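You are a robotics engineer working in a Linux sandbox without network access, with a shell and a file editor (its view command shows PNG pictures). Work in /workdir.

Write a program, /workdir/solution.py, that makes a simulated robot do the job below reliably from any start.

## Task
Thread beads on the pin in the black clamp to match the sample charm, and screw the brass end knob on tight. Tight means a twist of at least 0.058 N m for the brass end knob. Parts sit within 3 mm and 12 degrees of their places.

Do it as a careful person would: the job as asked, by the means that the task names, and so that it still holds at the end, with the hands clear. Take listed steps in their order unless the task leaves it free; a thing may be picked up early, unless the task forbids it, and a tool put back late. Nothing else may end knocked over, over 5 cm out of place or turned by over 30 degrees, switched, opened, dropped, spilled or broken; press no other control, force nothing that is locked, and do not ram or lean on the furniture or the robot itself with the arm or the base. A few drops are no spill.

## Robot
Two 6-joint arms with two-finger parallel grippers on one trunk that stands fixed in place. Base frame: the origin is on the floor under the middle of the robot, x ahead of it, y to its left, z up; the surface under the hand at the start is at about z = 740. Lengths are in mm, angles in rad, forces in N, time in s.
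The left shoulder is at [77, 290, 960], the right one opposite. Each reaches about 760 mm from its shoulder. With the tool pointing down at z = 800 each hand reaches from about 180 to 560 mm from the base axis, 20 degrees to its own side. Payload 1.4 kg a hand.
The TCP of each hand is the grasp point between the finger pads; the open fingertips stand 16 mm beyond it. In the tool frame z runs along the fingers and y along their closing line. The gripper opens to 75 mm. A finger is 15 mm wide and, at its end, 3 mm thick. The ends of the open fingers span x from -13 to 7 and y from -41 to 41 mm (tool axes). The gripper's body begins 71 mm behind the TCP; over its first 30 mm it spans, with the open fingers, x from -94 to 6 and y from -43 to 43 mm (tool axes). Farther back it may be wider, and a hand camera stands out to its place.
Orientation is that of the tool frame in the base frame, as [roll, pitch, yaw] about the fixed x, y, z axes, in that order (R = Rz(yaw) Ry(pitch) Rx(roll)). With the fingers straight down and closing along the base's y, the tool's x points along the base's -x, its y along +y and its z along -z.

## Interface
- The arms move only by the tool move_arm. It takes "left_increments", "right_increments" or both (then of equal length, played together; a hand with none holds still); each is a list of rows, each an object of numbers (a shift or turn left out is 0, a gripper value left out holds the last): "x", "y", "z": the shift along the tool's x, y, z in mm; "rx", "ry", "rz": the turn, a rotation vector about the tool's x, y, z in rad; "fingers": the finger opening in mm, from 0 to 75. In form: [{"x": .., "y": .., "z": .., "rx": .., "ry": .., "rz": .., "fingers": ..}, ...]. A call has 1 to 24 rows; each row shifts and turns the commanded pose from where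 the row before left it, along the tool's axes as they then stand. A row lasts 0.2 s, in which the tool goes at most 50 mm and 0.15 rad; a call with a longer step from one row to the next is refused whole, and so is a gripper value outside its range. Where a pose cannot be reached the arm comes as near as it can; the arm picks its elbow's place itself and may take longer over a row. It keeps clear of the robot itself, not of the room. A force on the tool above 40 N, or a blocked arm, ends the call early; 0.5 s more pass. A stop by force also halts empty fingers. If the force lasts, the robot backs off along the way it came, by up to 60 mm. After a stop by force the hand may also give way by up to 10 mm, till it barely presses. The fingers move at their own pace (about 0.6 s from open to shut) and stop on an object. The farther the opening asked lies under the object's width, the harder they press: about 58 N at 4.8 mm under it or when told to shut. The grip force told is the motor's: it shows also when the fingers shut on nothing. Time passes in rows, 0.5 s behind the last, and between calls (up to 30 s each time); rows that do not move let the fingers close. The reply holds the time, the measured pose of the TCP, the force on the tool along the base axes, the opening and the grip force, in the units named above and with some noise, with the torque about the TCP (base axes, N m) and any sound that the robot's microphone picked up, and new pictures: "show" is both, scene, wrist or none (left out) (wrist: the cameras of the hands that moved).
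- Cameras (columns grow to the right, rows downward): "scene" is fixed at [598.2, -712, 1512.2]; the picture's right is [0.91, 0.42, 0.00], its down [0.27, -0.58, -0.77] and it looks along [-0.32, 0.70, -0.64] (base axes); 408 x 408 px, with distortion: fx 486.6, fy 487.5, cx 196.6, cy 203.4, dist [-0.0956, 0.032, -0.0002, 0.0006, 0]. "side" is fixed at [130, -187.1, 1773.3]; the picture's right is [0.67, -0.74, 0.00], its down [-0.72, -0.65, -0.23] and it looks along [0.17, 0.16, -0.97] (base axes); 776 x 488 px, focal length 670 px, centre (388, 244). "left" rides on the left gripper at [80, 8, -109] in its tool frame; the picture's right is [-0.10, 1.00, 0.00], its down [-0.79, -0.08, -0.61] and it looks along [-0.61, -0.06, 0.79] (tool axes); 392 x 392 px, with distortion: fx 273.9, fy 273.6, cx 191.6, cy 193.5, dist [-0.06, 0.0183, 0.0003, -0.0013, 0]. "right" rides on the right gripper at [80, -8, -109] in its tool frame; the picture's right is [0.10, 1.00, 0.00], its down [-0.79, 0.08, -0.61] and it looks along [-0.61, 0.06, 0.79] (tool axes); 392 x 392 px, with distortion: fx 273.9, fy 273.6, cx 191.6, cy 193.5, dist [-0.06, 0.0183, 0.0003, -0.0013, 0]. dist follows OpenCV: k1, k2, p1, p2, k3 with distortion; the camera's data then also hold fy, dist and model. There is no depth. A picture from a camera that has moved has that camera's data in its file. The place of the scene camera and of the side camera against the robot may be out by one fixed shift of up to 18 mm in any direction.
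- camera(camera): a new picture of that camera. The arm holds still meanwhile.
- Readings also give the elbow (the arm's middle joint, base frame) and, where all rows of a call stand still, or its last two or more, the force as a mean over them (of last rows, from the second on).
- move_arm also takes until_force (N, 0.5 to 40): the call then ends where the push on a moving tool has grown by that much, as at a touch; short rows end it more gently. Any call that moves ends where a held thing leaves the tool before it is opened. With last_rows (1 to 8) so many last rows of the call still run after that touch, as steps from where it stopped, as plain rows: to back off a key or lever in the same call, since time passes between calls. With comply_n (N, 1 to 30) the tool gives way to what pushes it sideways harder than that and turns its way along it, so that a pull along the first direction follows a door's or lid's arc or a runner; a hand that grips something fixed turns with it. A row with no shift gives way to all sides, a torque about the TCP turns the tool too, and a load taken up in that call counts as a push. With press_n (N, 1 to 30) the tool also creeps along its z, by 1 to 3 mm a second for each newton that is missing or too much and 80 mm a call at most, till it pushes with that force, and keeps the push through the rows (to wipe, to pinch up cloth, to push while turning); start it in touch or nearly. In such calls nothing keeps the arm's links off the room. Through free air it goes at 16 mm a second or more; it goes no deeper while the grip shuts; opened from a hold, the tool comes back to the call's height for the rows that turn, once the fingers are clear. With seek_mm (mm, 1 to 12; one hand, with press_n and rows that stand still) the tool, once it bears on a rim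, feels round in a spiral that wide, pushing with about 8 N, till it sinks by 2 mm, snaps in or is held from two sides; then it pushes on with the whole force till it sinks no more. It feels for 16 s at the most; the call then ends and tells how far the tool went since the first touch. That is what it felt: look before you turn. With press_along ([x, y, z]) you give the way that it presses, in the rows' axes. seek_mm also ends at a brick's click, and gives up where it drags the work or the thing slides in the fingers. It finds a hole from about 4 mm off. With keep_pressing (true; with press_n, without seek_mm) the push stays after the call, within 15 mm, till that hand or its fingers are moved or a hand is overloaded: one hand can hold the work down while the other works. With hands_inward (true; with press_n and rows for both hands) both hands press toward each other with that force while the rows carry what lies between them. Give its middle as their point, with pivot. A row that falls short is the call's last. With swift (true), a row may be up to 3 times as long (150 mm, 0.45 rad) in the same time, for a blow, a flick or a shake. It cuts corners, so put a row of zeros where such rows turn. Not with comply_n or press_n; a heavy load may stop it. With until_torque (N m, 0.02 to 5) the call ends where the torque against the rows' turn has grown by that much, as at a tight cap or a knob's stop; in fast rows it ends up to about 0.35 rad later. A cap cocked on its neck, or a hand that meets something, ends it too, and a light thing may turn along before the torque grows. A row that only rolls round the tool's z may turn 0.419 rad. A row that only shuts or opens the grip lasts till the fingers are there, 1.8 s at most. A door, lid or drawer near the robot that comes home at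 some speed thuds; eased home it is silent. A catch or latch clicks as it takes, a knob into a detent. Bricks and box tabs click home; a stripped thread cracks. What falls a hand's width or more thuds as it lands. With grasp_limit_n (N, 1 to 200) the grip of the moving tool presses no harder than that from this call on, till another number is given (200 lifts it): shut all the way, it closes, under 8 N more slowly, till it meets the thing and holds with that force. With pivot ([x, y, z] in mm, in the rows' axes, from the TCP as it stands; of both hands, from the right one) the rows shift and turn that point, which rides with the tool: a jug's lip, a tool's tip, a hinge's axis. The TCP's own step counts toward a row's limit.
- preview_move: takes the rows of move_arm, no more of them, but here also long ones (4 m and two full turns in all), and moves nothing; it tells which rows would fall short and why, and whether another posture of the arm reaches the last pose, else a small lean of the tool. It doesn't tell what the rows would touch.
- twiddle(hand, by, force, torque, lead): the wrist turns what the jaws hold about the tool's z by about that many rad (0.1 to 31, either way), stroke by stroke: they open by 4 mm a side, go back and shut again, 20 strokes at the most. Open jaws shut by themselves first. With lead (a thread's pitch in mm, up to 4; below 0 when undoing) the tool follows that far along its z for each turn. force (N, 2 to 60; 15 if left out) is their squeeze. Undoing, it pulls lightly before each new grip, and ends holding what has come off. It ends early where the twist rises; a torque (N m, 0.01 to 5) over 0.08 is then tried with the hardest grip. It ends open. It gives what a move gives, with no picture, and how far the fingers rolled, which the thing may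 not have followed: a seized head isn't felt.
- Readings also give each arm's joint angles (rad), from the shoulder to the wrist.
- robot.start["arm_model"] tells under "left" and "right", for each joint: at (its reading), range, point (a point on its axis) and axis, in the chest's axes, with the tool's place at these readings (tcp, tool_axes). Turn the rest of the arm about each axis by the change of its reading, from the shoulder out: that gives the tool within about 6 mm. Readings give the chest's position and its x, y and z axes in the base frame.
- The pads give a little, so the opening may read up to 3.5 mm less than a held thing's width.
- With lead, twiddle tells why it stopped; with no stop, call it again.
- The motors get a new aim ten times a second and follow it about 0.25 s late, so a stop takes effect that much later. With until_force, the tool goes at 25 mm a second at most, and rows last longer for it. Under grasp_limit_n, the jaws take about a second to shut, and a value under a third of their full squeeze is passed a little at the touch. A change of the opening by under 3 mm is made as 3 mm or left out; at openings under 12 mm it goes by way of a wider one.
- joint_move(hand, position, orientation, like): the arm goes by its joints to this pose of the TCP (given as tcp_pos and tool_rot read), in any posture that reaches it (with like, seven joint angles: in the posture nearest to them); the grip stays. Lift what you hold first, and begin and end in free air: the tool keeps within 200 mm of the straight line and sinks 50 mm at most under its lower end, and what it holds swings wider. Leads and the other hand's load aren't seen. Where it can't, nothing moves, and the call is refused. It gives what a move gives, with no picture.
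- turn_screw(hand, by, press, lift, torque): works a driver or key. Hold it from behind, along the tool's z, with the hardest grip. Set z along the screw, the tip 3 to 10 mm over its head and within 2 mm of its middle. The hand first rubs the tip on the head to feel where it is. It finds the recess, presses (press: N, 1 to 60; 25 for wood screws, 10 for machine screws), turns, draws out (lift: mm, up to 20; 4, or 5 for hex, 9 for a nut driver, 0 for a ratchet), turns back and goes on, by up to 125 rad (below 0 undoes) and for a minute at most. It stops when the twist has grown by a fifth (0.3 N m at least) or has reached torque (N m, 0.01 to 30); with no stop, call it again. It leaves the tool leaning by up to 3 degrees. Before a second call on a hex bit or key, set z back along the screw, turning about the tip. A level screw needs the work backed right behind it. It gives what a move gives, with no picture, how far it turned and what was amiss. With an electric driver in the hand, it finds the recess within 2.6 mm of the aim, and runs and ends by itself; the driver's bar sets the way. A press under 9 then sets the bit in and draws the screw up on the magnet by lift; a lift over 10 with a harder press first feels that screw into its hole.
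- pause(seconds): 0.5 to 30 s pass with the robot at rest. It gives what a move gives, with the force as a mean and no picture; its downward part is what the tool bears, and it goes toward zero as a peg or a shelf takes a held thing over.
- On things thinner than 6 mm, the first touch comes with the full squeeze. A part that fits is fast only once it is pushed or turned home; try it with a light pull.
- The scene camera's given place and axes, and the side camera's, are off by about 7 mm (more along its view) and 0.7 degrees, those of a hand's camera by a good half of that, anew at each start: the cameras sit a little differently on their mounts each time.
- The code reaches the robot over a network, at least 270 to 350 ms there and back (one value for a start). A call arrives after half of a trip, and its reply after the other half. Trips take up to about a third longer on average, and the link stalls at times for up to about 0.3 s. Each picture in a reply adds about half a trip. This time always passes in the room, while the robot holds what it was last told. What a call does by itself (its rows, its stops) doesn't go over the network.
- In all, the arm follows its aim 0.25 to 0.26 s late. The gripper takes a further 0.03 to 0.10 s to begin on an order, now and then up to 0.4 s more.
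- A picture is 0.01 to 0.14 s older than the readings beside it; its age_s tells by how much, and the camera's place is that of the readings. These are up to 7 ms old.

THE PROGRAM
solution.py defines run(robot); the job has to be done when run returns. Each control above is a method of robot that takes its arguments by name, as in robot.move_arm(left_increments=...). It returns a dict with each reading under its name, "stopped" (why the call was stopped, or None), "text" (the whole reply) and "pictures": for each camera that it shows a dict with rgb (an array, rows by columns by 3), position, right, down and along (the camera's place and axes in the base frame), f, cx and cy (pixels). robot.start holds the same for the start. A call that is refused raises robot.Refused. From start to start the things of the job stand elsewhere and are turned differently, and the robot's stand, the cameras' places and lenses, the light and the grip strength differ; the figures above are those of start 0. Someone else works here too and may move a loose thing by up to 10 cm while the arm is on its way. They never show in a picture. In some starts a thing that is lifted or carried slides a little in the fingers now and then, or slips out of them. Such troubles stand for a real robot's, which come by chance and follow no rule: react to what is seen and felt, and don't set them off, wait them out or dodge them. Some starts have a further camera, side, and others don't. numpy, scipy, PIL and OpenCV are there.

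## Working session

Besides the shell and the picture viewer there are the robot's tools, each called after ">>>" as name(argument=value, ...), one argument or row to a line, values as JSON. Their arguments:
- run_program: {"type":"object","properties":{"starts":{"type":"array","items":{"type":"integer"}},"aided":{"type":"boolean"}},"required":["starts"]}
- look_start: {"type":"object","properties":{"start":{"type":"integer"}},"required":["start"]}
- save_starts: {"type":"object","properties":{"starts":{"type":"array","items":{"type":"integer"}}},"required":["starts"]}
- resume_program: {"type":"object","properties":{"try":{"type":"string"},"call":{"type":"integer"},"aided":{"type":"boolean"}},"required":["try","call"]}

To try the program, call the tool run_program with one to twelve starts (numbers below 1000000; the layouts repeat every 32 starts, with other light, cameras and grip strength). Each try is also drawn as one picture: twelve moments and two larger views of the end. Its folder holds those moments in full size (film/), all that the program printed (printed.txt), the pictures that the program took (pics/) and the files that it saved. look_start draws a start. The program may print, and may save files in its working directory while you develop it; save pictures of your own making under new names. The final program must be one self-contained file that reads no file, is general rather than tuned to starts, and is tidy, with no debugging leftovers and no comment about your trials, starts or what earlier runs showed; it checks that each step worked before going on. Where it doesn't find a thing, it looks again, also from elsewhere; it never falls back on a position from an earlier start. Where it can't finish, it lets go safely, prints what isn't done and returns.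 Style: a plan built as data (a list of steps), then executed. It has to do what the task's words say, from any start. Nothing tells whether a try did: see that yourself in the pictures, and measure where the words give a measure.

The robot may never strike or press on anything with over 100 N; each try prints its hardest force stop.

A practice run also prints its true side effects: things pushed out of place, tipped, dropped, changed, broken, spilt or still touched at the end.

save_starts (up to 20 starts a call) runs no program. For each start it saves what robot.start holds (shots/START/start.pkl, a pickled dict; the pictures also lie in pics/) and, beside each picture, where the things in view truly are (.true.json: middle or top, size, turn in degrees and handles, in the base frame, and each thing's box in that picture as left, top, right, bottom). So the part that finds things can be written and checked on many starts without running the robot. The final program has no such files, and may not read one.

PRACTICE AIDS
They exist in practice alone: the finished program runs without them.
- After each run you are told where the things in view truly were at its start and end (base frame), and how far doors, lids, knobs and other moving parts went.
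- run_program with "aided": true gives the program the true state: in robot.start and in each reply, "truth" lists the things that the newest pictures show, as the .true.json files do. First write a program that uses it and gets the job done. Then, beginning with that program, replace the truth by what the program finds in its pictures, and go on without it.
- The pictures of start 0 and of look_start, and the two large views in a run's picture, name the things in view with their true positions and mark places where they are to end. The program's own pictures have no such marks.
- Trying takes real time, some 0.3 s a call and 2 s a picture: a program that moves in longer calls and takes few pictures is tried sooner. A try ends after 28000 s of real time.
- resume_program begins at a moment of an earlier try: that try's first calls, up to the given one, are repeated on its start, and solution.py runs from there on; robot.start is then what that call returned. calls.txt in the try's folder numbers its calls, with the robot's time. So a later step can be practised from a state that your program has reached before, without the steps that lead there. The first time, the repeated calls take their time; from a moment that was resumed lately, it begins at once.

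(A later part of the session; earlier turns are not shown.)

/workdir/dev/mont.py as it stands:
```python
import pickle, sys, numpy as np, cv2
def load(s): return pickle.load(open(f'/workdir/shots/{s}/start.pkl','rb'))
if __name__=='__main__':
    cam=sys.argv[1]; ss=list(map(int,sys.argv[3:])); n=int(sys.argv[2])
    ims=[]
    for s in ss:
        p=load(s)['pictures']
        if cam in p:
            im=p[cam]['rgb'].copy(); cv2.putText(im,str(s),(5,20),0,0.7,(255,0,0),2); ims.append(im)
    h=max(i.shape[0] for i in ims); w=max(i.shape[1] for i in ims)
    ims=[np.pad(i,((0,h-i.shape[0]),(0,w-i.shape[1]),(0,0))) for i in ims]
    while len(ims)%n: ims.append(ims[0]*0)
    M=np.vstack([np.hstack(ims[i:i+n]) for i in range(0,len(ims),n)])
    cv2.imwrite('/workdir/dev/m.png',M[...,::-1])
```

View /workdir/dev/m.png

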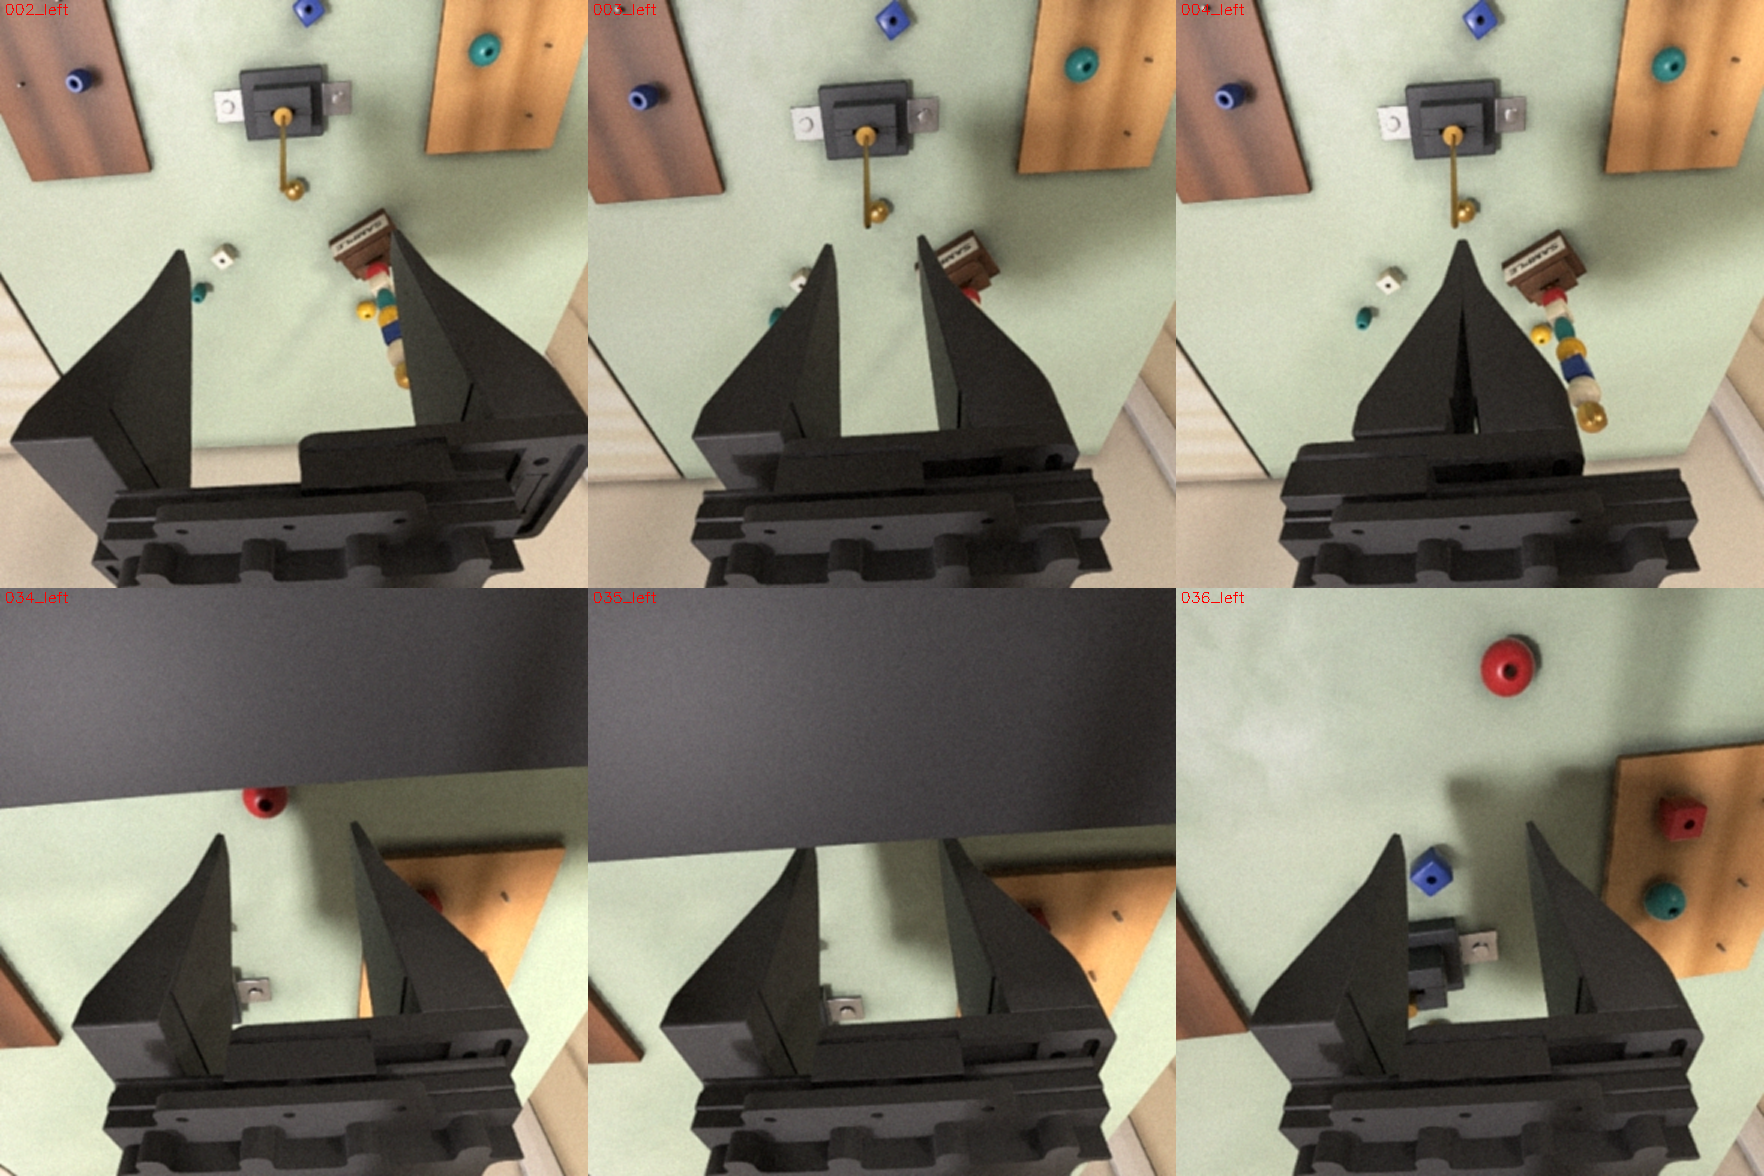

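```bash
cd /workdir/dev && cat > kin0.py <<'E'
import pickle, numpy as np
from scipy.spatial.transform import Rotation as Rot
from mont import load
np.set_printoptions(precision=3,suppress=True,linewidth=180)
def fk(m,q):
    R=np.eye(3);t=np.zeros(3)
    for j in range(7):
        a=np.array(m['axis'][j]); n=np.linalg.norm(a)
        if n<.5: continue
        Rj=Rot.from_rotvec(a/n*(q[j]-m['at'][j])).as_matrix(); p=np.array(m['point'][j])
        t=t+R@(p-Rj@p); R=R@Rj
    return R@np.array(m['tcp'])+t+[0,0,960], R@np.array(m['tool_axes']).T
def zero(m,q):
    R=np.eye(3);t=np.zeros(3);out=[]
    for j in range(7):
        a=np.array(m['axis'][j]); n=np.linalg.norm(a)
        if n<.5: continue
        p=np.array(m['point'][j]); out.append(np.r_[R@p+t,R@a])
        Rj=Rot.from_rotvec(a/n*(q[j]-m['at'][j])).as_matrix()
        t=t+R@(p-Rj@p); R=R@Rj
    return np.array(out)
if __name__=='__main__':
    q0=[0,0,0,np.pi/2,np.pi/2,np.pi/2,0]
    for s in(0,1,19):
      for h in('left','right'):
        m=load(s)['arm_model'][h]; print(s,h); print(zero(m,q0)); print(*fk(m,q0))
    m=load(0)['arm_model']['left']
    for r in pickle.load(open('../runs/003_start0/log.pkl','rb')):
        p,R=fk(m,r['left_joint angles']); Rm=Rot.from_euler('xyz',r['left_tool_rot']).as_matrix()
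        print(p-r['left_tcp_pos'],np.degrees(Rot.from_matrix(R@Rm.T).as_rotvec()),r['left_joint angles'],r['chest position'])
E
python3 kin0.py
```

```text
0 left
[[ 60.    300.    -40.9     0.      0.     -1.   ]
 [ 80.019 299.938  -0.     -0.      1.      0.   ]
 [ 80.002 299.951 264.015  -0.      1.     -0.   ]
 [324.991 299.967 324.021  -0.      1.      0.   ]
 [364.518 300.016 249.999   1.      0.     -0.   ]
 [324.986 299.979 214.716   0.      0.      1.   ]]
[ 281.017  299.948 1043.631] [[-1.  0. -0.]
 [-0.  1. -0.]
 [ 0. -0. -1.]]
0 right
[[  60.    -300.     -40.9      0.       0.       1.   ]
 [  79.946 -299.959    0.       0.       1.       0.   ]
 [  80.009 -300.011  264.053    0.       1.       0.   ]
 [ 325.001 -300.004  324.045    0.       1.       0.   ]
 [ 364.438 -300.003  249.986   -1.       0.       0.   ]
 [ 325.025 -300.035  214.739   -0.       0.      -1.   ]]
[ 280.971 -299.979 1043.706] [[-1.  0. -0.]
 [ 0.  1.  0.]
 [ 0.  0. -1.]]
1 left
[[ 60.    300.    -40.9     0.      0.     -1.   ]
 [ 80.019 299.959   0.      0.      1.      0.   ]
 [ 80.011 299.992 264.01    0.      1.      0.   ]
 [325.032 299.962 323.969   0.      1.      0.   ]
 [364.535 299.943 249.948   1.     -0.     -0.   ]
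 [325.047 299.995 214.665   0.     -0.      1.   ]]
[ 281.011  299.993 1043.632] [[-1.  0. -0.]
 [ 0.  1.  0.]
 [ 0. -0. -1.]]
1 right
[[  60.    -300.     -40.9      0.       0.       1.   ]
 [  79.953 -299.986    0.      -0.       1.       0.   ]
 [  80.004 -299.992  264.051   -0.       1.       0.   ]
 [ 325.002 -299.918  324.048   -0.       1.       0.   ]
 [ 364.513 -300.032  250.033   -1.      -0.      -0.   ]
 [ 325.064 -299.983  214.744    0.      -0.      -1.   ]]
[ 281.01  -300.016 1043.65 ] [[-1. -0.  0.]
 [-0.  1. -0.]
 [-0. -0. -1.]]
19 left
[[ 60.    300.    -40.9     0.      0.     -1.   ]
 [ 79.981 299.934   0.     -0.      1.      0.   ]
 [ 79.96  299.965 264.001  -0.      1.     -0.   ]
 [324.99  299.97  323.988  -0.      1.      0.   ]
 [364.484 300.003 249.96    1.      0.     -0.   ]
 [324.969 300.059 214.685   0.     -0.      1.   ]]
[ 280.942  300.057 1043.749] [[-1. -0. -0.]
 [-0.  1.  0.]
 [ 0.  0. -1.]]
19 right
[[  60.    -300.     -40.9      0.       0.       1.   ]
 [  80.    -299.967    0.      -0.       1.       0.   ]
 [  79.957 -299.984  263.992   -0.       1.      -0.   ]
 [ 324.952 -299.983  324.01    -0.       1.      -0.   ]
 [ 364.485 -300.019  250.02    -1.      -0.      -0.   ]
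 [ 325.003 -299.979  214.709    0.      -0.      -1.   ]]
[ 281.002 -299.998 1043.71 ] [[-1. -0.  0.]
 [-0.  1. -0.]
 [-0. -0. -1.]]
[-0.19  -0.099  0.222] [-0.046 -0.009 -0.026] [0.646, 0.485, 0.0, 1.129, 1.501, 1.555, 0.625] [-0.0, -0.0, 960.1]
[ 0.13  -0.096 -0.314] [-0.045  0.071  0.028] [0.668, 0.745, 0.0, 0.867, 1.52, 1.555, 0.658] [-0.0, -0.0, 960.1]
[-0.166 -0.017 -0.091] [ 0.004  0.048 -0.136] [0.67, 0.742, 0.0, 0.99, 1.419, 1.559, 0.663] [-0.0, -0.0, 960.1]
[ 0.042 -0.002  0.022] [-0.097  0.057  0.037] [0.67, 0.742, 0.0, 0.99, 1.419, 1.562, 0.667] [-0.0, -0.0, 960.1]
[ 0.002 -0.07  -0.664] [-0.027  0.032  0.037] [0.67, 0.744, 0.0, 0.99, 1.419, 1.562, 0.667] [-0.0, -0.0, 960.1]
[-0.274  0.128 -0.589] [0.045 0.122 0.037] [0.67, 0.744, 0.0, 0.99, 1.421, 1.562, 0.667] [-0.0, -0.0, 960.1]
[ 0.34   0.111 -0.008] [-0.076  0.077  0.033] [0.668, 0.744, 0.0, 0.974, 1.422, 1.562, 0.665] [-0.0, -0.0, 960.1]
[-0.054 -0.182  0.353] [-0.051 -0.043 -0.025] [0.667, 0.744, 0.0, 0.965, 1.422, 1.562, 0.665] [-0.0, -0.0, 960.1]
[-0.141  0.06  -0.22 ] [-0.02   0.063  0.033] [0.668, 0.744, 0.0, 0.962, 1.421, 1.562, 0.665] [-0.0, -0.0, 960.1]
[ 0.159  0.46  -0.22 ] [0.095 0.063 0.033] [0.668, 0.744, 0.0, 0.962, 1.421, 1.562, 0.665] [-0.0, -0.0, 960.1]
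[ 0.092 -0.079 -0.395] [-0.005  0.052 -0.082] [0.67, 0.744, 0.0, 0.979, 1.419, 1.562, 0.665] [-0.0, -0.0, 960.1]
[0.287 0.026 0.252] [-0.043 -0.033  0.15 ] [0.67, 0.742, 0.0, 0.988, 1.419, 1.562, 0.667] [-0.0, -0.0, 960.1]
[ 0.211 -0.141  0.087] [-0.032 -0.008 -0.072] [0.67, 0.742, 0.0, 1.0, 1.419, 1.562, 0.665] [-0.0, -0.0, 960.1]
[-0.088  0.035 -0.312] [-0.035  0.066  0.049] [0.668, 0.742, 0.0, 1.012, 1.415, 1.562, 0.665] [-0.0, -0.0, 960.1]
[ 0.122  0.143 -0.531] [ 0.062  0.107 -0.015] [0.665, 0.742, 0.0, 1.023, 1.41, 1.562, 0.665] [-0.0, -0.0, 960.1]
[ 0.073  0.037 -0.431] [ 0.062  0.107 -0.004] [0.667, 0.742, 0.0, 1.023, 1.41, 1.562, 0.665] [-0.0, -0.0, 960.1]
[-0.252  0.231 -0.531] [-0.052  0.108 -0.058] [0.67, 0.742, 0.0, 1.023, 1.41, 1.562, 0.665] [-0.0, -0.0, 960.1]
[ 0.204  0.049 -0.212] [-0.123 -0.039  0.056] [0.67, 0.742, 0.0, 1.021, 1.41, 1.562, 0.665] [-0.0, -0.0, 960.1]
[-0.038  0.123 -0.498] [-0.043  0.087  0.053] [0.67, 0.742, 0.0, 1.018, 1.412, 1.562, 0.665] [-0.0, -0.0, 960.1]
[0.176 0.106 0.229] [-0.032 -0.008  0.042] [0.67, 0.742, 0.0, 1.005, 1.414, 1.562, 0.665] [-0.0, -0.0, 960.1]
[ 0.27   0.235 -0.192] [-0.052 -0.012  0.152] [0.67, 0.742, 0.0, 0.991, 1.419, 1.562, 0.667] [-0.0, -0.0, 960.1]
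[-0.426 -0.23  -0.104] [0.058 0.04  0.038] [0.672, 0.742, 0.0, 0.991, 1.424, 1.562, 0.667] [-0.0, -0.0, 960.1]
[-0.526 -0.042 -0.204] [ 0.056  0.098 -0.077] [0.672, 0.742, 0.0, 0.991, 1.424, 1.562, 0.665] [-0.0, -0.0, 960.1]
[-0.351 -0.128 -0.28 ] [0.055 0.122 0.037] [0.672, 0.742, 0.0, 0.991, 1.422, 1.562, 0.667] [-0.0, -0.0, 960.1]
[-0.264 -0.277 -0.218] [0.02  0.077 0.037] [0.672, 0.742, 0.0, 0.991, 1.421, 1.562, 0.667] [-0.0, -0.0, 960.1]
[ 0.112 -0.376 -0.192] [0.006 0.102 0.036] [0.672, 0.742, 0.0, 0.991, 1.419, 1.562, 0.667] [-0.0, -0.0, 960.1]
[ 0.264 -0.1    0.023] [-0.058 -0.046 -0.004] [0.698, 0.415, 0.0, 1.417, 1.34, 1.562, 0.691] [-0.0, -0.0, 960.1]
[-0.032  0.16  -0.257] [-0.017 -0.013 -0.027] [0.81, 0.166, 0.0, 1.99, 1.037, 1.56, 0.798] [-0.0, -0.0, 960.1]
[ 0.186 -0.118  0.083] [-0.035 -0.062  0.04 ] [0.817, 0.325, 0.0, 2.192, 0.639, 1.56, 0.81] [-0.0, -0.0, 960.1]
[-0.345  0.102 -0.158] [ 0.006  0.041 -0.023] [0.819, 0.375, 0.0, 2.217, 0.555, 1.56, 0.812] [-0.0, -0.0, 960.1]
[-0.022 -0.398 -0.228] [-0.091  0.038 -0.088] [0.759, 0.597, 0.0, 1.792, 0.857, 1.546, 0.726] [-0.2, 0.1, 960.1]
[ 0.349 -0.072  0.179] [ 0.035 -0.115  0.146] [0.738, 0.337, 0.0, 1.553, 1.253, 1.559, 0.721] [-0.0, -0.0, 960.1]
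[-0.24  -0.445  0.478] [-0.064 -0.089 -0.032] [0.531, 0.607, 0.0, 0.991, 1.52, 1.562, 0.541] [-0.0, -0.0, 960.1]
```

```bash
cd /workdir/dev && cat > kin.py <<'E'
import numpy as np
from scipy.spatial.transform import Rotation as Rot
SIDE={'left':1.0,'right':-1.0}
def rx(a): c,s=np.cos(a),np.sin(a); return np.array([[1,0,0],[0,c,-s],[0,s,c]])
def ry(a): c,s=np.cos(a),np.sin(a); return np.array([[c,0,s],[0,1,0],[-s,0,c]])
def rz(a): c,s=np.cos(a),np.sin(a); return np.array([[c,-s,0],[s,c,0],[0,0,1]])
FLIP=np.diag([-1.,1,-1])
TCP=np.array([44.,0,206.3])
def limits(h):
    lo=np.array([-2.583,-1.536,0.035-np.pi/2,-1.536-np.pi/2,-1.536,-2.059]); hi=np.array([2.583,2.059,3.054-np.pi/2,1.536-np.pi/2,1.536,2.059])
    return lo,hi
def canon(h,q):
    s=SIDE[h]; return np.array([-s*q[0],q[1],q[3]-np.pi/2,q[4]-np.pi/2,s*(q[5]-np.pi/2),s*q[6]])
def chain(h,a):
    p0=np.array([60,300*SIDE[h],960.]); R=rz(a[0]); P=[p0]; A=[np.array([0,0,1.])]
    p=p0+R@[20,0,0]; P.append(p); A.append(R[:,1]); R=R@ry(a[1])
    p=p+R@[0,0,264]; P.append(p); A.append(R[:,1]); R=R@ry(a[2])
    p=p+R@[245,0,60]; P.append(p); A.append(R[:,1]); R=R@ry(a[3])
    p=p+R@[0,0,-74]; P.append(p); A.append(R[:,0]); R=R@rx(a[4])
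    P.append(p); A.append(R[:,2]); R=R@rz(a[5])@FLIP
    return p+R@TCP,R,np.array(P),np.array(A)
def fk(h,a): return chain(h,a)[:2]
def jac(h,a):
    p,R,P,A=chain(h,a); return np.vstack([np.cross(A,p-P).T,A.T])
def ik(h,p,R):
    w=np.asarray(p,float)-R@TCP-[60,300*SIDE[h],960]
    a1=np.arctan2(w[1],w[0]); M=rz(-a1)@R@FLIP
    pitch=np.arctan2(M[0,2],M[2,2]); a5=-np.arcsin(np.clip(M[1,2],-1,1)); a6=np.arctan2(M[1,0],M[1,1])
    r=np.hypot(w[0],w[1])-20+74*np.sin(pitch); z=w[2]+74*np.cos(pitch)
    L1,L2=264.,np.hypot(245,60); c=(r*r+z*z-L1*L1-L2*L2)/(2*L1*L2)
    if abs(c)>1: return None
    bend=np.arccos(c); a2=np.arctan2(r,z)-np.arctan2(L2*np.sin(bend),L1+L2*np.cos(bend)); a3=bend-np.arctan2(245,60)
    return np.array([a1,a2,a3,pitch-a2-a3,a5,a6])
def margin(h,a):
    if a is None: return -1
    lo,hi=limits(h); return min((a-lo).min(),(hi-a).min(),a[2]+np.arctan2(245,60)-0.3)
def aim(yaw,pitch): return rz(yaw)@ry(-pitch)@FLIP
def pose(r,h): return np.array(r[h+'_tcp_pos'],float), Rot.from_euler('xyz',r[h+'_tool_rot']).as_matrix()
E
cat > t1.py <<'E'
from kin import *
import pickle, json, cv2
from mont import load
np.set_printoptions(precision=3,suppress=True,linewidth=180)
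d=load(19)
for h in SIDE:
    print(canon(h,d[h+'_joint angles']), ik(h,*pose(d,h)))
L=pickle.load(open('../runs/003_start0/log.pkl','rb'))
for r in L[:3]: print(canon('left',r['left_joint angles']), ik('left',*pose(r,'left')))
pins=sorted({(365,20),(465,70),(415,120),(465,-30),(515,-30),(415,70),(415,-30),(465,20),(515,120),(565,-30),(515,-80),(415,20),(465,120),(415,-80)})
for pin in pins:
    for h in SIDE:
        v=np.array(pin)-[60,300*SIDE[h]]; az=np.arctan2(v[1],v[0]); s=''
        for pitch in (0,10,20,30,40,50,60):
            ok=[y for y in range(-150,151,5) if margin(h,ik(h,[*pin,925],aim(az+np.radians(y),np.radians(pitch))))>0.04]
            s+=f'{pitch}:'+(f'{min(ok)}..{max(ok)}({len(ok)*5})' if ok else '-').ljust(16)
        print(pin,h[0],int(np.hypot(*v)),s)
d=load(3); c=d['pictures']['side']; im=c['rgb'].copy(); im=cv2.resize(im,None,fx=2,fy=2,interpolation=cv2.INTER_CUBIC)
def pr(P):
    v=np.array(P)-c['position']; return tuple((2*(np.array([v@c['right'],v@c['down']])/(v@c['along'])*c['f']+[c['cx'],c['cy']])).astype(int))
for h in SIDE:
    cv2.circle(im,pr(d['pictures'][h]['position']),5,(255,0,0),-1); p,R=pose(d,h); cv2.circle(im,pr(p),5,(0,255,0),-1)
    for P in chain(h,canon(h,d[h+'_joint angles']))[2]: cv2.circle(im,pr(P),4,(255,255,0),-1)
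cv2.imwrite('m.png',im[...,::-1])
E
python3 t1.py
```

```text
[-0.087 -0.003  0.054 -0.051  0.012  0.08 ] [-0.089  0.039 -0.155  0.115  0.013  0.084]
[-0.007  0.466  0.066 -0.536  0.004  0.012] [-0.008  0.433 -0.047 -0.388  0.004  0.013]
[-0.646  0.485 -0.442 -0.07  -0.016  0.625] [-0.644  0.545 -0.698  0.128 -0.015  0.624]
[-0.668  0.745 -0.704 -0.051 -0.016  0.658] [-0.667  0.854 -1.069  0.205 -0.015  0.657]
[-0.67   0.742 -0.581 -0.152 -0.012  0.663] [-0.669  0.789 -0.825  0.044 -0.011  0.664]
(365, 20) l 414 0:-120..120(120)  10:-105..105(215)  20:-90..90(185)    30:-85..85(175)    40:-80..80(165)    50:-80..80(165)    60:-75..75(155)    
(365, 20) r 442 0:-120..120(50)   10:-75..75(155)    20:-80..80(165)    30:-80..80(165)    40:-80..80(165)    50:-75..75(155)    60:-75..75(155)    
(415, -80) l 520 0:-               10:-               20:-10..10(25)     30:-55..55(115)    40:-65..65(135)    50:-70..70(145)    60:-70..70(145)    
(415, -80) r 417 0:-120..120(110)  10:-100..100(205)  20:-90..90(185)    30:-85..85(175)    40:-80..80(165)    50:-80..80(165)    60:-75..75(155)    
(415, -30) l 484 0:-               10:-               20:-60..60(125)    30:-70..70(145)    40:-75..75(155)    50:-75..75(155)    60:-70..70(145)    
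(415, -30) r 446 0:-120..120(30)   10:-70..70(145)    20:-80..80(165)    30:-80..80(165)    40:-80..80(165)    50:-75..75(155)    60:-75..75(155)    
(415, 20) l 452 0:-120..120(20)   10:-60..60(125)    20:-75..75(155)    30:-80..80(165)    40:-80..80(165)    50:-75..75(155)    60:-75..75(155)    
(415, 20) r 477 0:-               10:-               20:-65..65(135)    30:-70..70(145)    40:-75..75(155)    50:-75..75(155)    60:-75..75(155)    
(415, 70) l 422 0:-120..120(100)  10:-95..95(195)    20:-90..90(185)    30:-85..85(175)    40:-80..80(165)    50:-80..80(165)    60:-75..75(155)    
(415, 70) r 512 0:-               10:-               20:-30..30(65)     30:-60..60(125)    40:-65..65(135)    50:-70..70(145)    60:-70..70(145)    
(415, 120) l 398 0:-120..120(180)  10:-115..115(235)  20:-95..95(195)    30:-90..90(185)    40:-85..85(175)    50:-80..80(165)    60:-75..75(155)    
(415, 120) r 549 0:-               10:-               20:-               30:-35..35(75)     40:-55..55(115)    50:-60..60(125)    60:-65..65(135)    
(465, -30) l 522 0:-               10:-               20:-               30:-55..55(115)    40:-65..65(135)    50:-70..70(145)    60:-70..70(145)    
(465, -30) r 486 0:-               10:-               20:-60..60(125)    30:-70..70(145)    40:-70..70(145)    50:-75..75(155)    60:-70..70(145)    
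(465, 20) l 492 0:-               10:-               20:-55..55(115)    30:-70..70(145)    40:-70..70(145)    50:-70..70(145)    60:-70..70(145)    
(465, 20) r 516 0:-               10:-               20:-20..20(45)     30:-55..55(115)    40:-65..65(135)    50:-70..70(145)    60:-70..70(145)    
(465, 70) l 465 0:-               10:-30..30(65)     20:-70..70(145)    30:-75..75(155)    40:-75..75(155)    50:-75..75(155)    60:-75..75(155)    
(465, 70) r 548 0:-               10:-               20:-               30:-35..35(75)     40:-55..55(115)    50:-60..60(125)    60:-65..65(135)    
(465, 120) l 443 0:-120..120(40)   10:-75..75(155)    20:-80..80(165)    30:-80..80(165)    40:-80..80(165)    50:-75..75(155)    60:-75..75(155)    
(465, 120) r 583 0:-               10:-               20:-               30:-               40:-40..40(85)     50:-55..55(115)    60:-60..60(125)    
(515, -80) l 592 0:-               10:-               20:-               30:-               40:-35..35(75)     50:-50..50(105)    60:-55..55(115)    
(515, -80) r 505 0:-               10:-               20:-40..40(85)     30:-65..65(135)    40:-70..70(145)    50:-70..70(145)    60:-70..70(145)    
(515, -30) l 562 0:-               10:-               20:-               30:-25..25(55)     40:-50..50(105)    50:-60..60(125)    60:-65..65(135)    
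(515, -30) r 529 0:-               10:-               20:-               30:-50..50(105)    40:-60..60(125)    50:-65..65(135)    60:-70..70(145)    
(515, 120) l 489 0:-               10:-               20:-60..60(125)    30:-70..70(145)    40:-70..70(145)    50:-75..75(155)    60:-70..70(145)    
(515, 120) r 619 0:-               10:-               20:-               30:-               40:-20..20(45)     50:-40..40(85)     60:-50..50(105)    
(565, -30) l 603 0:-               10:-               20:-               30:-               40:-30..30(65)     50:-45..45(95)     60:-55..55(115)    
(565, -30) r 572 0:-               10:-               20:-               30:-10..10(25)     40:-45..45(95)     50:-55..55(115)    60:-60..60(125)    
```

View /workdir/dev/m.png

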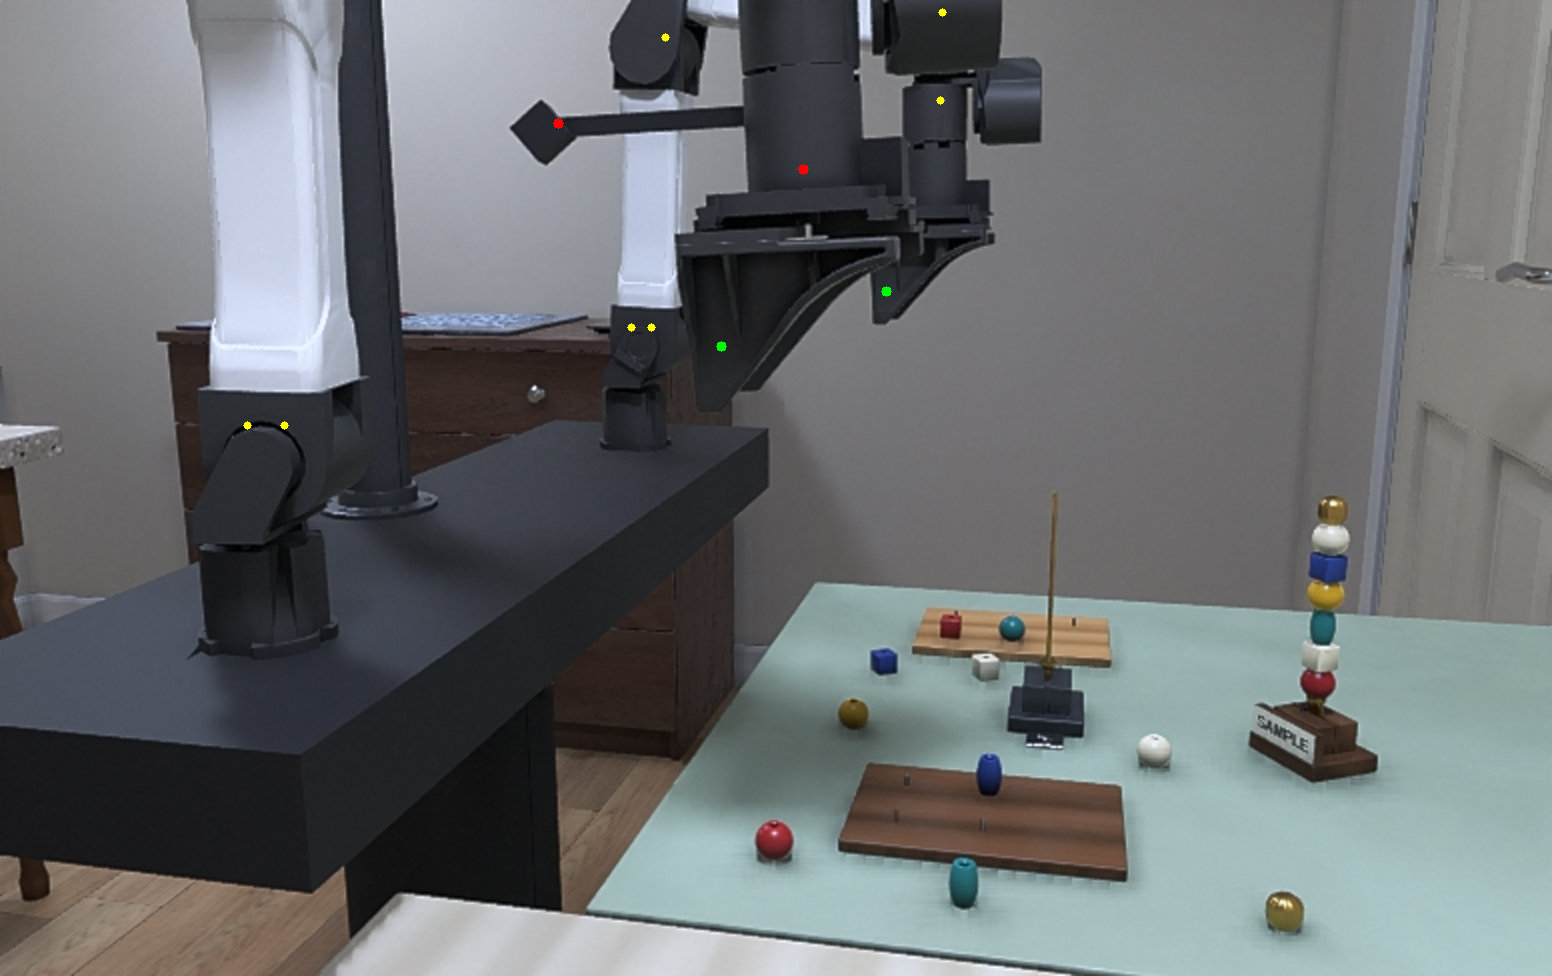

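```bash
cd /workdir/dev && sed -i 's/206.3/166.3/' kin.py && python3 t1.py
cat > t2.py <<'E'
from kin import *
import pickle, json, glob
for s in range(32):
    th={}
    for f in glob.glob(f'../shots/{s}/pics/*.true.json'):
        for t in json.load(open(f))['things']: th[t['name']]=t
    o=f"{s} pin {th.get('charm pin',{}).get('centre')} "
    for n in ['red round bead','cream cube bead','teal barrel bead','yellow round bead','blue cube bead','cream round bead','brass end knob']:
        c=th[n]['centre']; o+=' | %d,%d L%d R%d%s'%(c[0],c[1],np.hypot(c[0]-60,c[1]-300),np.hypot(c[0]-60,c[1]+300),'*' if th[n]['tilt'] else '')
    print(o)
for r in range(100,760,30):
    print(r,[p for p in range(-40,61,5) if margin('left',ik('left',[60+r,300,755],aim(0,np.radians(p))))>0.04 and margin('left',ik('left',[60+r,300,800],aim(0,np.radians(p))))>0.04])
E
python3 t2.py
```

```text
[-0.087 -0.003  0.054 -0.051  0.012  0.08 ] [-0.087 -0.003  0.053 -0.051  0.013  0.082]
[-0.007  0.466  0.066 -0.536  0.004  0.012] [-0.007  0.467  0.065 -0.535  0.004  0.013]
[-0.646  0.485 -0.442 -0.07  -0.016  0.625] [-0.646  0.486 -0.442 -0.07  -0.015  0.625]
[-0.668  0.745 -0.704 -0.051 -0.016  0.658] [-0.669  0.744 -0.703 -0.051 -0.015  0.658]
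[-0.67   0.742 -0.581 -0.152 -0.012  0.663] [-0.67   0.742 -0.581 -0.152 -0.011  0.665]
(365, 20) l 414 0:-120..120(245)  10:-115..115(235)  20:-110..110(225)  30:-100..100(205)  40:-90..90(185)    50:-85..85(175)    60:-80..80(165)    
(365, 20) r 442 0:-120..120(160)  10:-115..115(235)  20:-100..100(205)  30:-90..90(185)    40:-90..90(185)    50:-85..85(175)    60:-80..80(165)    
(415, -80) l 520 0:-               10:-               20:-30..30(65)     30:-60..60(125)    40:-70..70(145)    50:-70..70(145)    60:-75..75(155)    
(415, -80) r 417 0:-120..120(245)  10:-115..115(235)  20:-110..110(225)  30:-100..100(205)  40:-90..90(185)    50:-85..85(175)    60:-80..80(165)    
(415, -30) l 484 0:-120..120(40)   10:-               20:-80..80(165)    30:-80..80(165)    40:-80..80(165)    50:-80..80(165)    60:-75..75(155)    
(415, -30) r 446 0:-120..120(150)  10:-115..115(235)  20:-100..100(205)  30:-90..90(185)    40:-85..85(175)    50:-85..85(175)    60:-80..80(165)    
(415, 20) l 452 0:-120..120(130)  10:-115..115(235)  20:-95..95(195)    30:-90..90(185)    40:-85..85(175)    50:-85..85(175)    60:-80..80(165)    
(415, 20) r 477 0:-120..120(50)   10:-75..75(155)    20:-80..80(165)    30:-80..80(165)    40:-80..80(165)    50:-80..80(165)    60:-80..80(165)    
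(415, 70) l 422 0:-120..120(245)  10:-115..115(235)  20:-110..110(225)  30:-95..95(195)    40:-90..90(185)    50:-85..85(175)    60:-80..80(165)    
(415, 70) r 512 0:-               10:-               20:-45..45(95)     30:-65..65(135)    40:-70..70(145)    50:-75..75(155)    60:-75..75(155)    
(415, 120) l 398 0:-120..120(245)  10:-115..115(235)  20:-110..110(225)  30:-105..105(215)  40:-95..95(195)    50:-90..90(185)    60:-85..85(175)    
(415, 120) r 549 0:-               10:-               20:-               30:-40..40(85)     40:-55..55(115)    50:-65..65(135)    60:-65..65(135)    
(465, -30) l 522 0:-               10:-               20:-20..20(45)     30:-60..60(125)    40:-70..70(145)    50:-70..70(145)    60:-75..75(155)    
(465, -30) r 486 0:-120..120(30)   10:-               20:-75..75(155)    30:-80..80(165)    40:-80..80(165)    50:-80..80(165)    60:-75..75(155)    
(465, 20) l 492 0:-120..120(20)   10:-               20:-75..75(155)    30:-75..75(155)    40:-80..80(165)    50:-80..80(165)    60:-75..75(155)    
(465, 20) r 516 0:-               10:-               20:-35..35(75)     30:-65..65(135)    40:-70..70(145)    50:-75..75(155)    60:-75..75(155)    
(465, 70) l 465 0:-120..120(90)   10:-100..100(205)  20:-90..90(185)    30:-85..85(175)    40:-85..85(175)    50:-80..80(165)    60:-80..80(165)    
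(465, 70) r 548 0:-               10:-               20:-               30:-40..40(85)     40:-55..55(115)    50:-65..65(135)    60:-65..65(135)    
(465, 120) l 443 0:-120..120(160)  10:-115..115(235)  20:-100..100(205)  30:-90..90(185)    40:-85..85(175)    50:-85..85(175)    60:-80..80(165)    
(465, 120) r 583 0:-               10:-               20:-               30:-               40:-40..40(85)     50:-55..55(115)    60:-60..60(125)    
(515, -80) l 592 0:-               10:-               20:-               30:-               40:-35..35(75)     50:-50..50(105)    60:-55..55(115)    
(515, -80) r 505 0:-               10:-               20:-55..55(115)    30:-70..70(145)    40:-75..75(155)    50:-75..75(155)    60:-75..75(155)    
(515, -30) l 562 0:-               10:-               20:-               30:-25..25(55)     40:-50..50(105)    50:-60..60(125)    60:-65..65(135)    
(515, -30) r 529 0:-               10:-               20:-               30:-55..55(115)    40:-65..65(135)    50:-70..70(145)    60:-70..70(145)    
(515, 120) l 489 0:-120..120(20)   10:-               20:-75..75(155)    30:-80..80(165)    40:-80..80(165)    50:-80..80(165)    60:-75..75(155)    
(515, 120) r 619 0:-               10:-               20:-               30:-               40:-               50:-40..40(85)     60:-50..50(105)    
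(565, -30) l 603 0:-               10:-               20:-               30:-               40:-25..25(55)     50:-45..45(95)     60:-55..55(115)    
(565, -30) r 572 0:-               10:-               20:-               30:-               40:-45..45(95)     50:-55..55(115)    60:-60..60(125)    
0 pin [365.0, 20.0, 826.0]  | 217,83 L267 R413 | 498,-46 L558 R506 | 538,-77 L608 R527 | 575,92 L555 R647 | 305,41 L356 R419 | 180,-127 L443 R210 | 435,24 L465 R495
1 pin [465.0, 70.0, 826.0]  | 573,-132 L670 R539 | 274,206 L233 R549 | 392,7 L442 R452 | 595,96 L572 R665 | 306,70 L336 R444 | 506,-1 L538 R536 | 393,87 L395 R510
2 pin [415.0, 120.0, 826.0]  | 493,34 L508 R546 | 499,298 L439 R741 | 228,-73 L409 R282 | 526,127 L497 R632 | 536,78 L525 R607 | 403,-145 L561 R376 | 595,87 L575 R660
3 pin [465.0, -30.0, 826.0]  | 327,-259 L619 R270 | 419,44 L440 R497 | 430,-285 L692 R370 | 339,-72 L465 R360 | 343,40 L384 R442 | 532,-92 L613 R515 | 583,-273 L775 R523
4 pin [515.0, -30.0, 826.0]  | 484,-304 L737 R424 | 650,115 L618 R721 | 333,-186 L557 R295 | 448,189 L403 R624 | 486,52 L492 R552 | 476,-108 L582 R458 | 619,-158 L722 R576
5 pin [515.0, -30.0, 826.0]  | 426,-288 L692 R366 | 358,232 L305 R609 | 330,69 L355 R457 | 656,197 L604 R776 | 443,-43 L514 R461 | 694,-245 L836 R636 | 429,-98 L542 R420*
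6 pin [415.0, 70.0, 826.0]  | 390,13 L437 R454 | 288,335 L230 R674 | 281,-6 L377 R367 | 263,154 L250 R497 | 347,139 L329 R524 | 232,-107 L441 R258 | 260,78 L298 R427
7 pin [415.0, 120.0, 826.0]  | 486,74 L482 R566 | 461,349 L403 R762 | 575,-61 L628 R567 | 421,51 L438 R503 | 290,59 L333 R426 | 369,187 L329 R576 | 525,134 L493 R636
8 pin [465.0, -30.0, 826.0]  | 327,-240 L602 R273 | 524,-59 L586 R522 | 573,-145 L679 R535 | 533,22 L548 R572 | 351,51 L382 R455 | 624,-149 L720 R583 | 282,-122 L476 R284
9 pin [415.0, -30.0, 826.0]  | 476,-11 L519 R506 | 288,201 L248 R550 | 301,32 L360 R410 | 267,-40 L398 R332 | 493,-61 L563 R494 | 261,32 L335 R388 | 602,-119 L685 R571
10 pin [465.0, 20.0, 826.0]  | 533,-207 L693 R482 | 577,276 L517 R773 | 359,-194 L577 R317 | 278,212 L235 R556 | 401,55 L419 R492 | 335,-59 L452 R365 | 529,-100 L616 R509
11 pin [415.0, 70.0, 826.0]  | 496,-185 L652 R450 | 298,73 L328 R442 | 441,-8 L489 R480 | 384,18 L429 R453* | 251,-11 L364 R346 | 573,-81 L639 R557 | 485,100 L469 R583
12 pin [465.0, 20.0, 826.0]  | 288,-114 L472 R294 | 386,-45 L474 R413 | 552,-188 L692 R504 | 317,232 L265 R590 | 302,136 L292 R498 | 526,-50 L582 R528 | 541,13 L560 R573
13 pin [465.0, 70.0, 826.0]  | 324,-179 L546 R290 | 485,328 L425 R758 | 562,-28 L599 R570 | 371,44 L402 R463 | 327,168 L297 R538 | 512,-95 L600 R496 | 446,-81 L542 R443
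14 pin [415.0, 70.0, 826.0]  | 371,-28 L452 R413 | 329,239 L275 R602 | 284,-97 L455 R302 | 301,323 L242 R667 | 364,122 L352 R520 | 293,3 L377 R382 | 245,-12 L362 R342
15 pin [415.0, 120.0, 826.0]  | 356,24 L404 R438* | 580,223 L525 R737 | 266,40 L331 R397 | 330,99 L336 R481 | 279,134 L274 R486 | 282,-86 L445 R308 | 450,185 L406 R622
16 pin [515.0, 120.0, 826.0]  | 626,-125 L707 R592* | 383,281 L323 R664 | 420,-117 L550 R403 | 361,43 L395 R456 | 589,207 L537 R732 | 579,-28 L613 R585 | 431,102 L420 R547
17 pin [565.0, -30.0, 826.0]  | 662,-75 L709 R642 | 421,-29 L488 R451 | 527,-277 L742 R467 | 455,21 L483 R508 | 509,223 L455 R689 | 624,-24 L650 R627 | 395,-237 L632 R340
18 pin [515.0, -80.0, 826.0]  | 432,-3 L479 R476 | 399,-101 L525 R393 | 611,-42 L648 R608 | 612,-84 L672 R592 | 353,-146 L533 R331 | 456,-354 L764 R399 | 491,-125 L605 R465*
19 pin None  | 553,201 L502 R702 | 415,141 L388 R566 | 367,158 L338 R551 | 629,251 L571 R792 | 407,384 L357 R766 | 507,51 L511 R568 | 452,186 L408 R624
20 pin [415.0, 70.0, 826.0]  | 555,-9 L583 R574 | 281,122 L283 R476 | 335,134 L321 R513 | 239,222 L195 R551 | 361,23 L409 R441 | 603,-107 L678 R576 | 439,-210 L635 R389
21 pin [415.0, 20.0, 826.0]  | 303,-180 L538 R271* | 517,182 L471 R664 | 249,-103 L445 R273 | 249,234 L200 R566 | 390,-99 L517 R386 | 292,-83 L447 R317 | 500,-86 L585 R489
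22 pin None  | 481,-28 L533 R501 | 547,278 L487 R755 | 563,-129 L661 R531 | 339,276 L280 R640 | 229,141 L232 R472 | 259,-237 L572 R208 | 455,161 L418 R607
23 pin [465.0, 120.0, 826.0]  | 430,107 L417 R550* | 567,299 L507 R784 | 400,35 L431 R477 | 357,172 L323 R557 | 406,163 L372 R578 | 317,55 L355 R438 | 562,181 L515 R695
24 pin [365.0, 20.0, 826.0]  | 313,-35 L419 R366 | 332,259 L275 R621 | 386,-64 L488 R402 | 457,278 L397 R701 | 204,183 L185 R504 | 183,98 L236 R416 | 479,-46 L543 R489
25 pin [415.0, 70.0, 826.0]  | 247,170 L227 R505 | 501,220 L448 R681 | 372,-103 L509 R368* | 382,-152 L554 R354 | 343,58 L372 R456 | 316,11 L386 R402 | 363,8 L420 R432
26 pin [465.0, 70.0, 826.0]  | 377,58 L398 R478 | 576,49 L573 R622 | 373,-79 L491 R383 | 399,108 L389 R530 | 307,60 L344 R436 | 359,-30 L445 R402 | 602,-85 L664 R583*
27 pin [415.0, -30.0, 826.0]  | 352,-262 L633 R294 | 321,-7 L402 R392 | 369,53 L395 R469 | 266,106 L282 R455 | 374,228 L322 R614 | 293,-70 L437 R327 | 482,16 L508 R527
28 pin [415.0, -30.0, 826.0]  | 303,-41 L418 R355 | 566,-53 L616 R563 | 359,-93 L493 R363 | 518,-159 L648 R479 | 417,207 L368 R620 | 410,-116 L543 R395 | 272,-251 L590 R217
29 pin [415.0, -80.0, 826.0]  | 368,-134 L532 R349 | 291,-64 L431 R330 | 506,-77 L583 R498 | 263,82 L297 R432 | 452,189 L407 R626 | 485,-148 L617 R451 | 360,-31 L446 R402
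30 pin [515.0, -80.0, 826.0]  | 370,-306 L680 R310 | 475,-4 L514 R509 | 627,73 L610 R678 | 557,-6 L583 R577 | 337,59 L367 R453 | 456,-124 L580 R433 | 370,-120 L522 R358
31 pin [415.0, 70.0, 826.0]  | 271,215 L227 R556 | 262,-11 L370 R352 | 327,-134 L509 R314 | 397,133 L376 R548* | 515,288 L455 R743 | 495,24 L515 R542 | 294,87 L316 R452
100 [-40, -35, -30, -25, -20, -15, -10, -5, 0, 5]
130 [-40, -35, -30, -25, -20, -15, -10, -5, 0, 5, 10, 15]
160 [-40, -35, -30, -25, -20, -15, -10, -5, 0, 5, 10, 15, 20]
190 [-40, -35, -30, -25, -20, -15, -10, -5, 0, 5, 10, 15, 20, 25]
220 [-40, -35, -30, -25, -20, -15, -10, -5, 0, 5, 10, 15, 20, 25, 30, 35]
250 [-40, -35, -30, -25, -20, -15, -10, -5, 0, 5, 10, 15, 20, 25, 30, 35, 40]
280 [-40, -35, -30, -25, -20, -15, -10, -5, 0, 5, 10, 15, 20, 25, 30, 35, 40, 45, 50]
310 [-30, -25, -20, -15, -10, -5, 0, 5, 10, 15, 20, 25, 30, 35, 40, 45, 50, 55]
340 [-25, -20, -15, -10, -5, 0, 5, 10, 15, 20, 25, 30, 35, 40, 45, 50, 55, 60]
370 [-20, -15, -10, -5, 0, 5, 10, 15, 20, 25, 30, 35, 40, 45, 50, 55, 60]
400 [-15, -10, -5, 0, 5, 10, 15, 20, 25, 30, 35, 40, 45, 50, 55, 60]
430 [-10, -5, 0, 5, 10, 15, 20, 25, 30, 35, 40, 45, 50, 55, 60]
460 [0, 5, 10, 15, 20, 25, 30, 35, 40, 45, 50, 55, 60]
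490 [5, 10, 15, 20, 25, 30, 35, 40, 45, 50, 55, 60]
520 [10, 15, 20, 25, 30, 35, 40, 45, 50, 55, 60]
550 [20, 25, 30, 35, 40, 45, 50, 55, 60]
580 [25, 30, 35, 40, 45, 50, 55, 60]
610 [35, 40, 45, 50, 55, 60]
640 [40, 45, 50, 55, 60]
670 [50, 55, 60]
700 [60]
730 []
```

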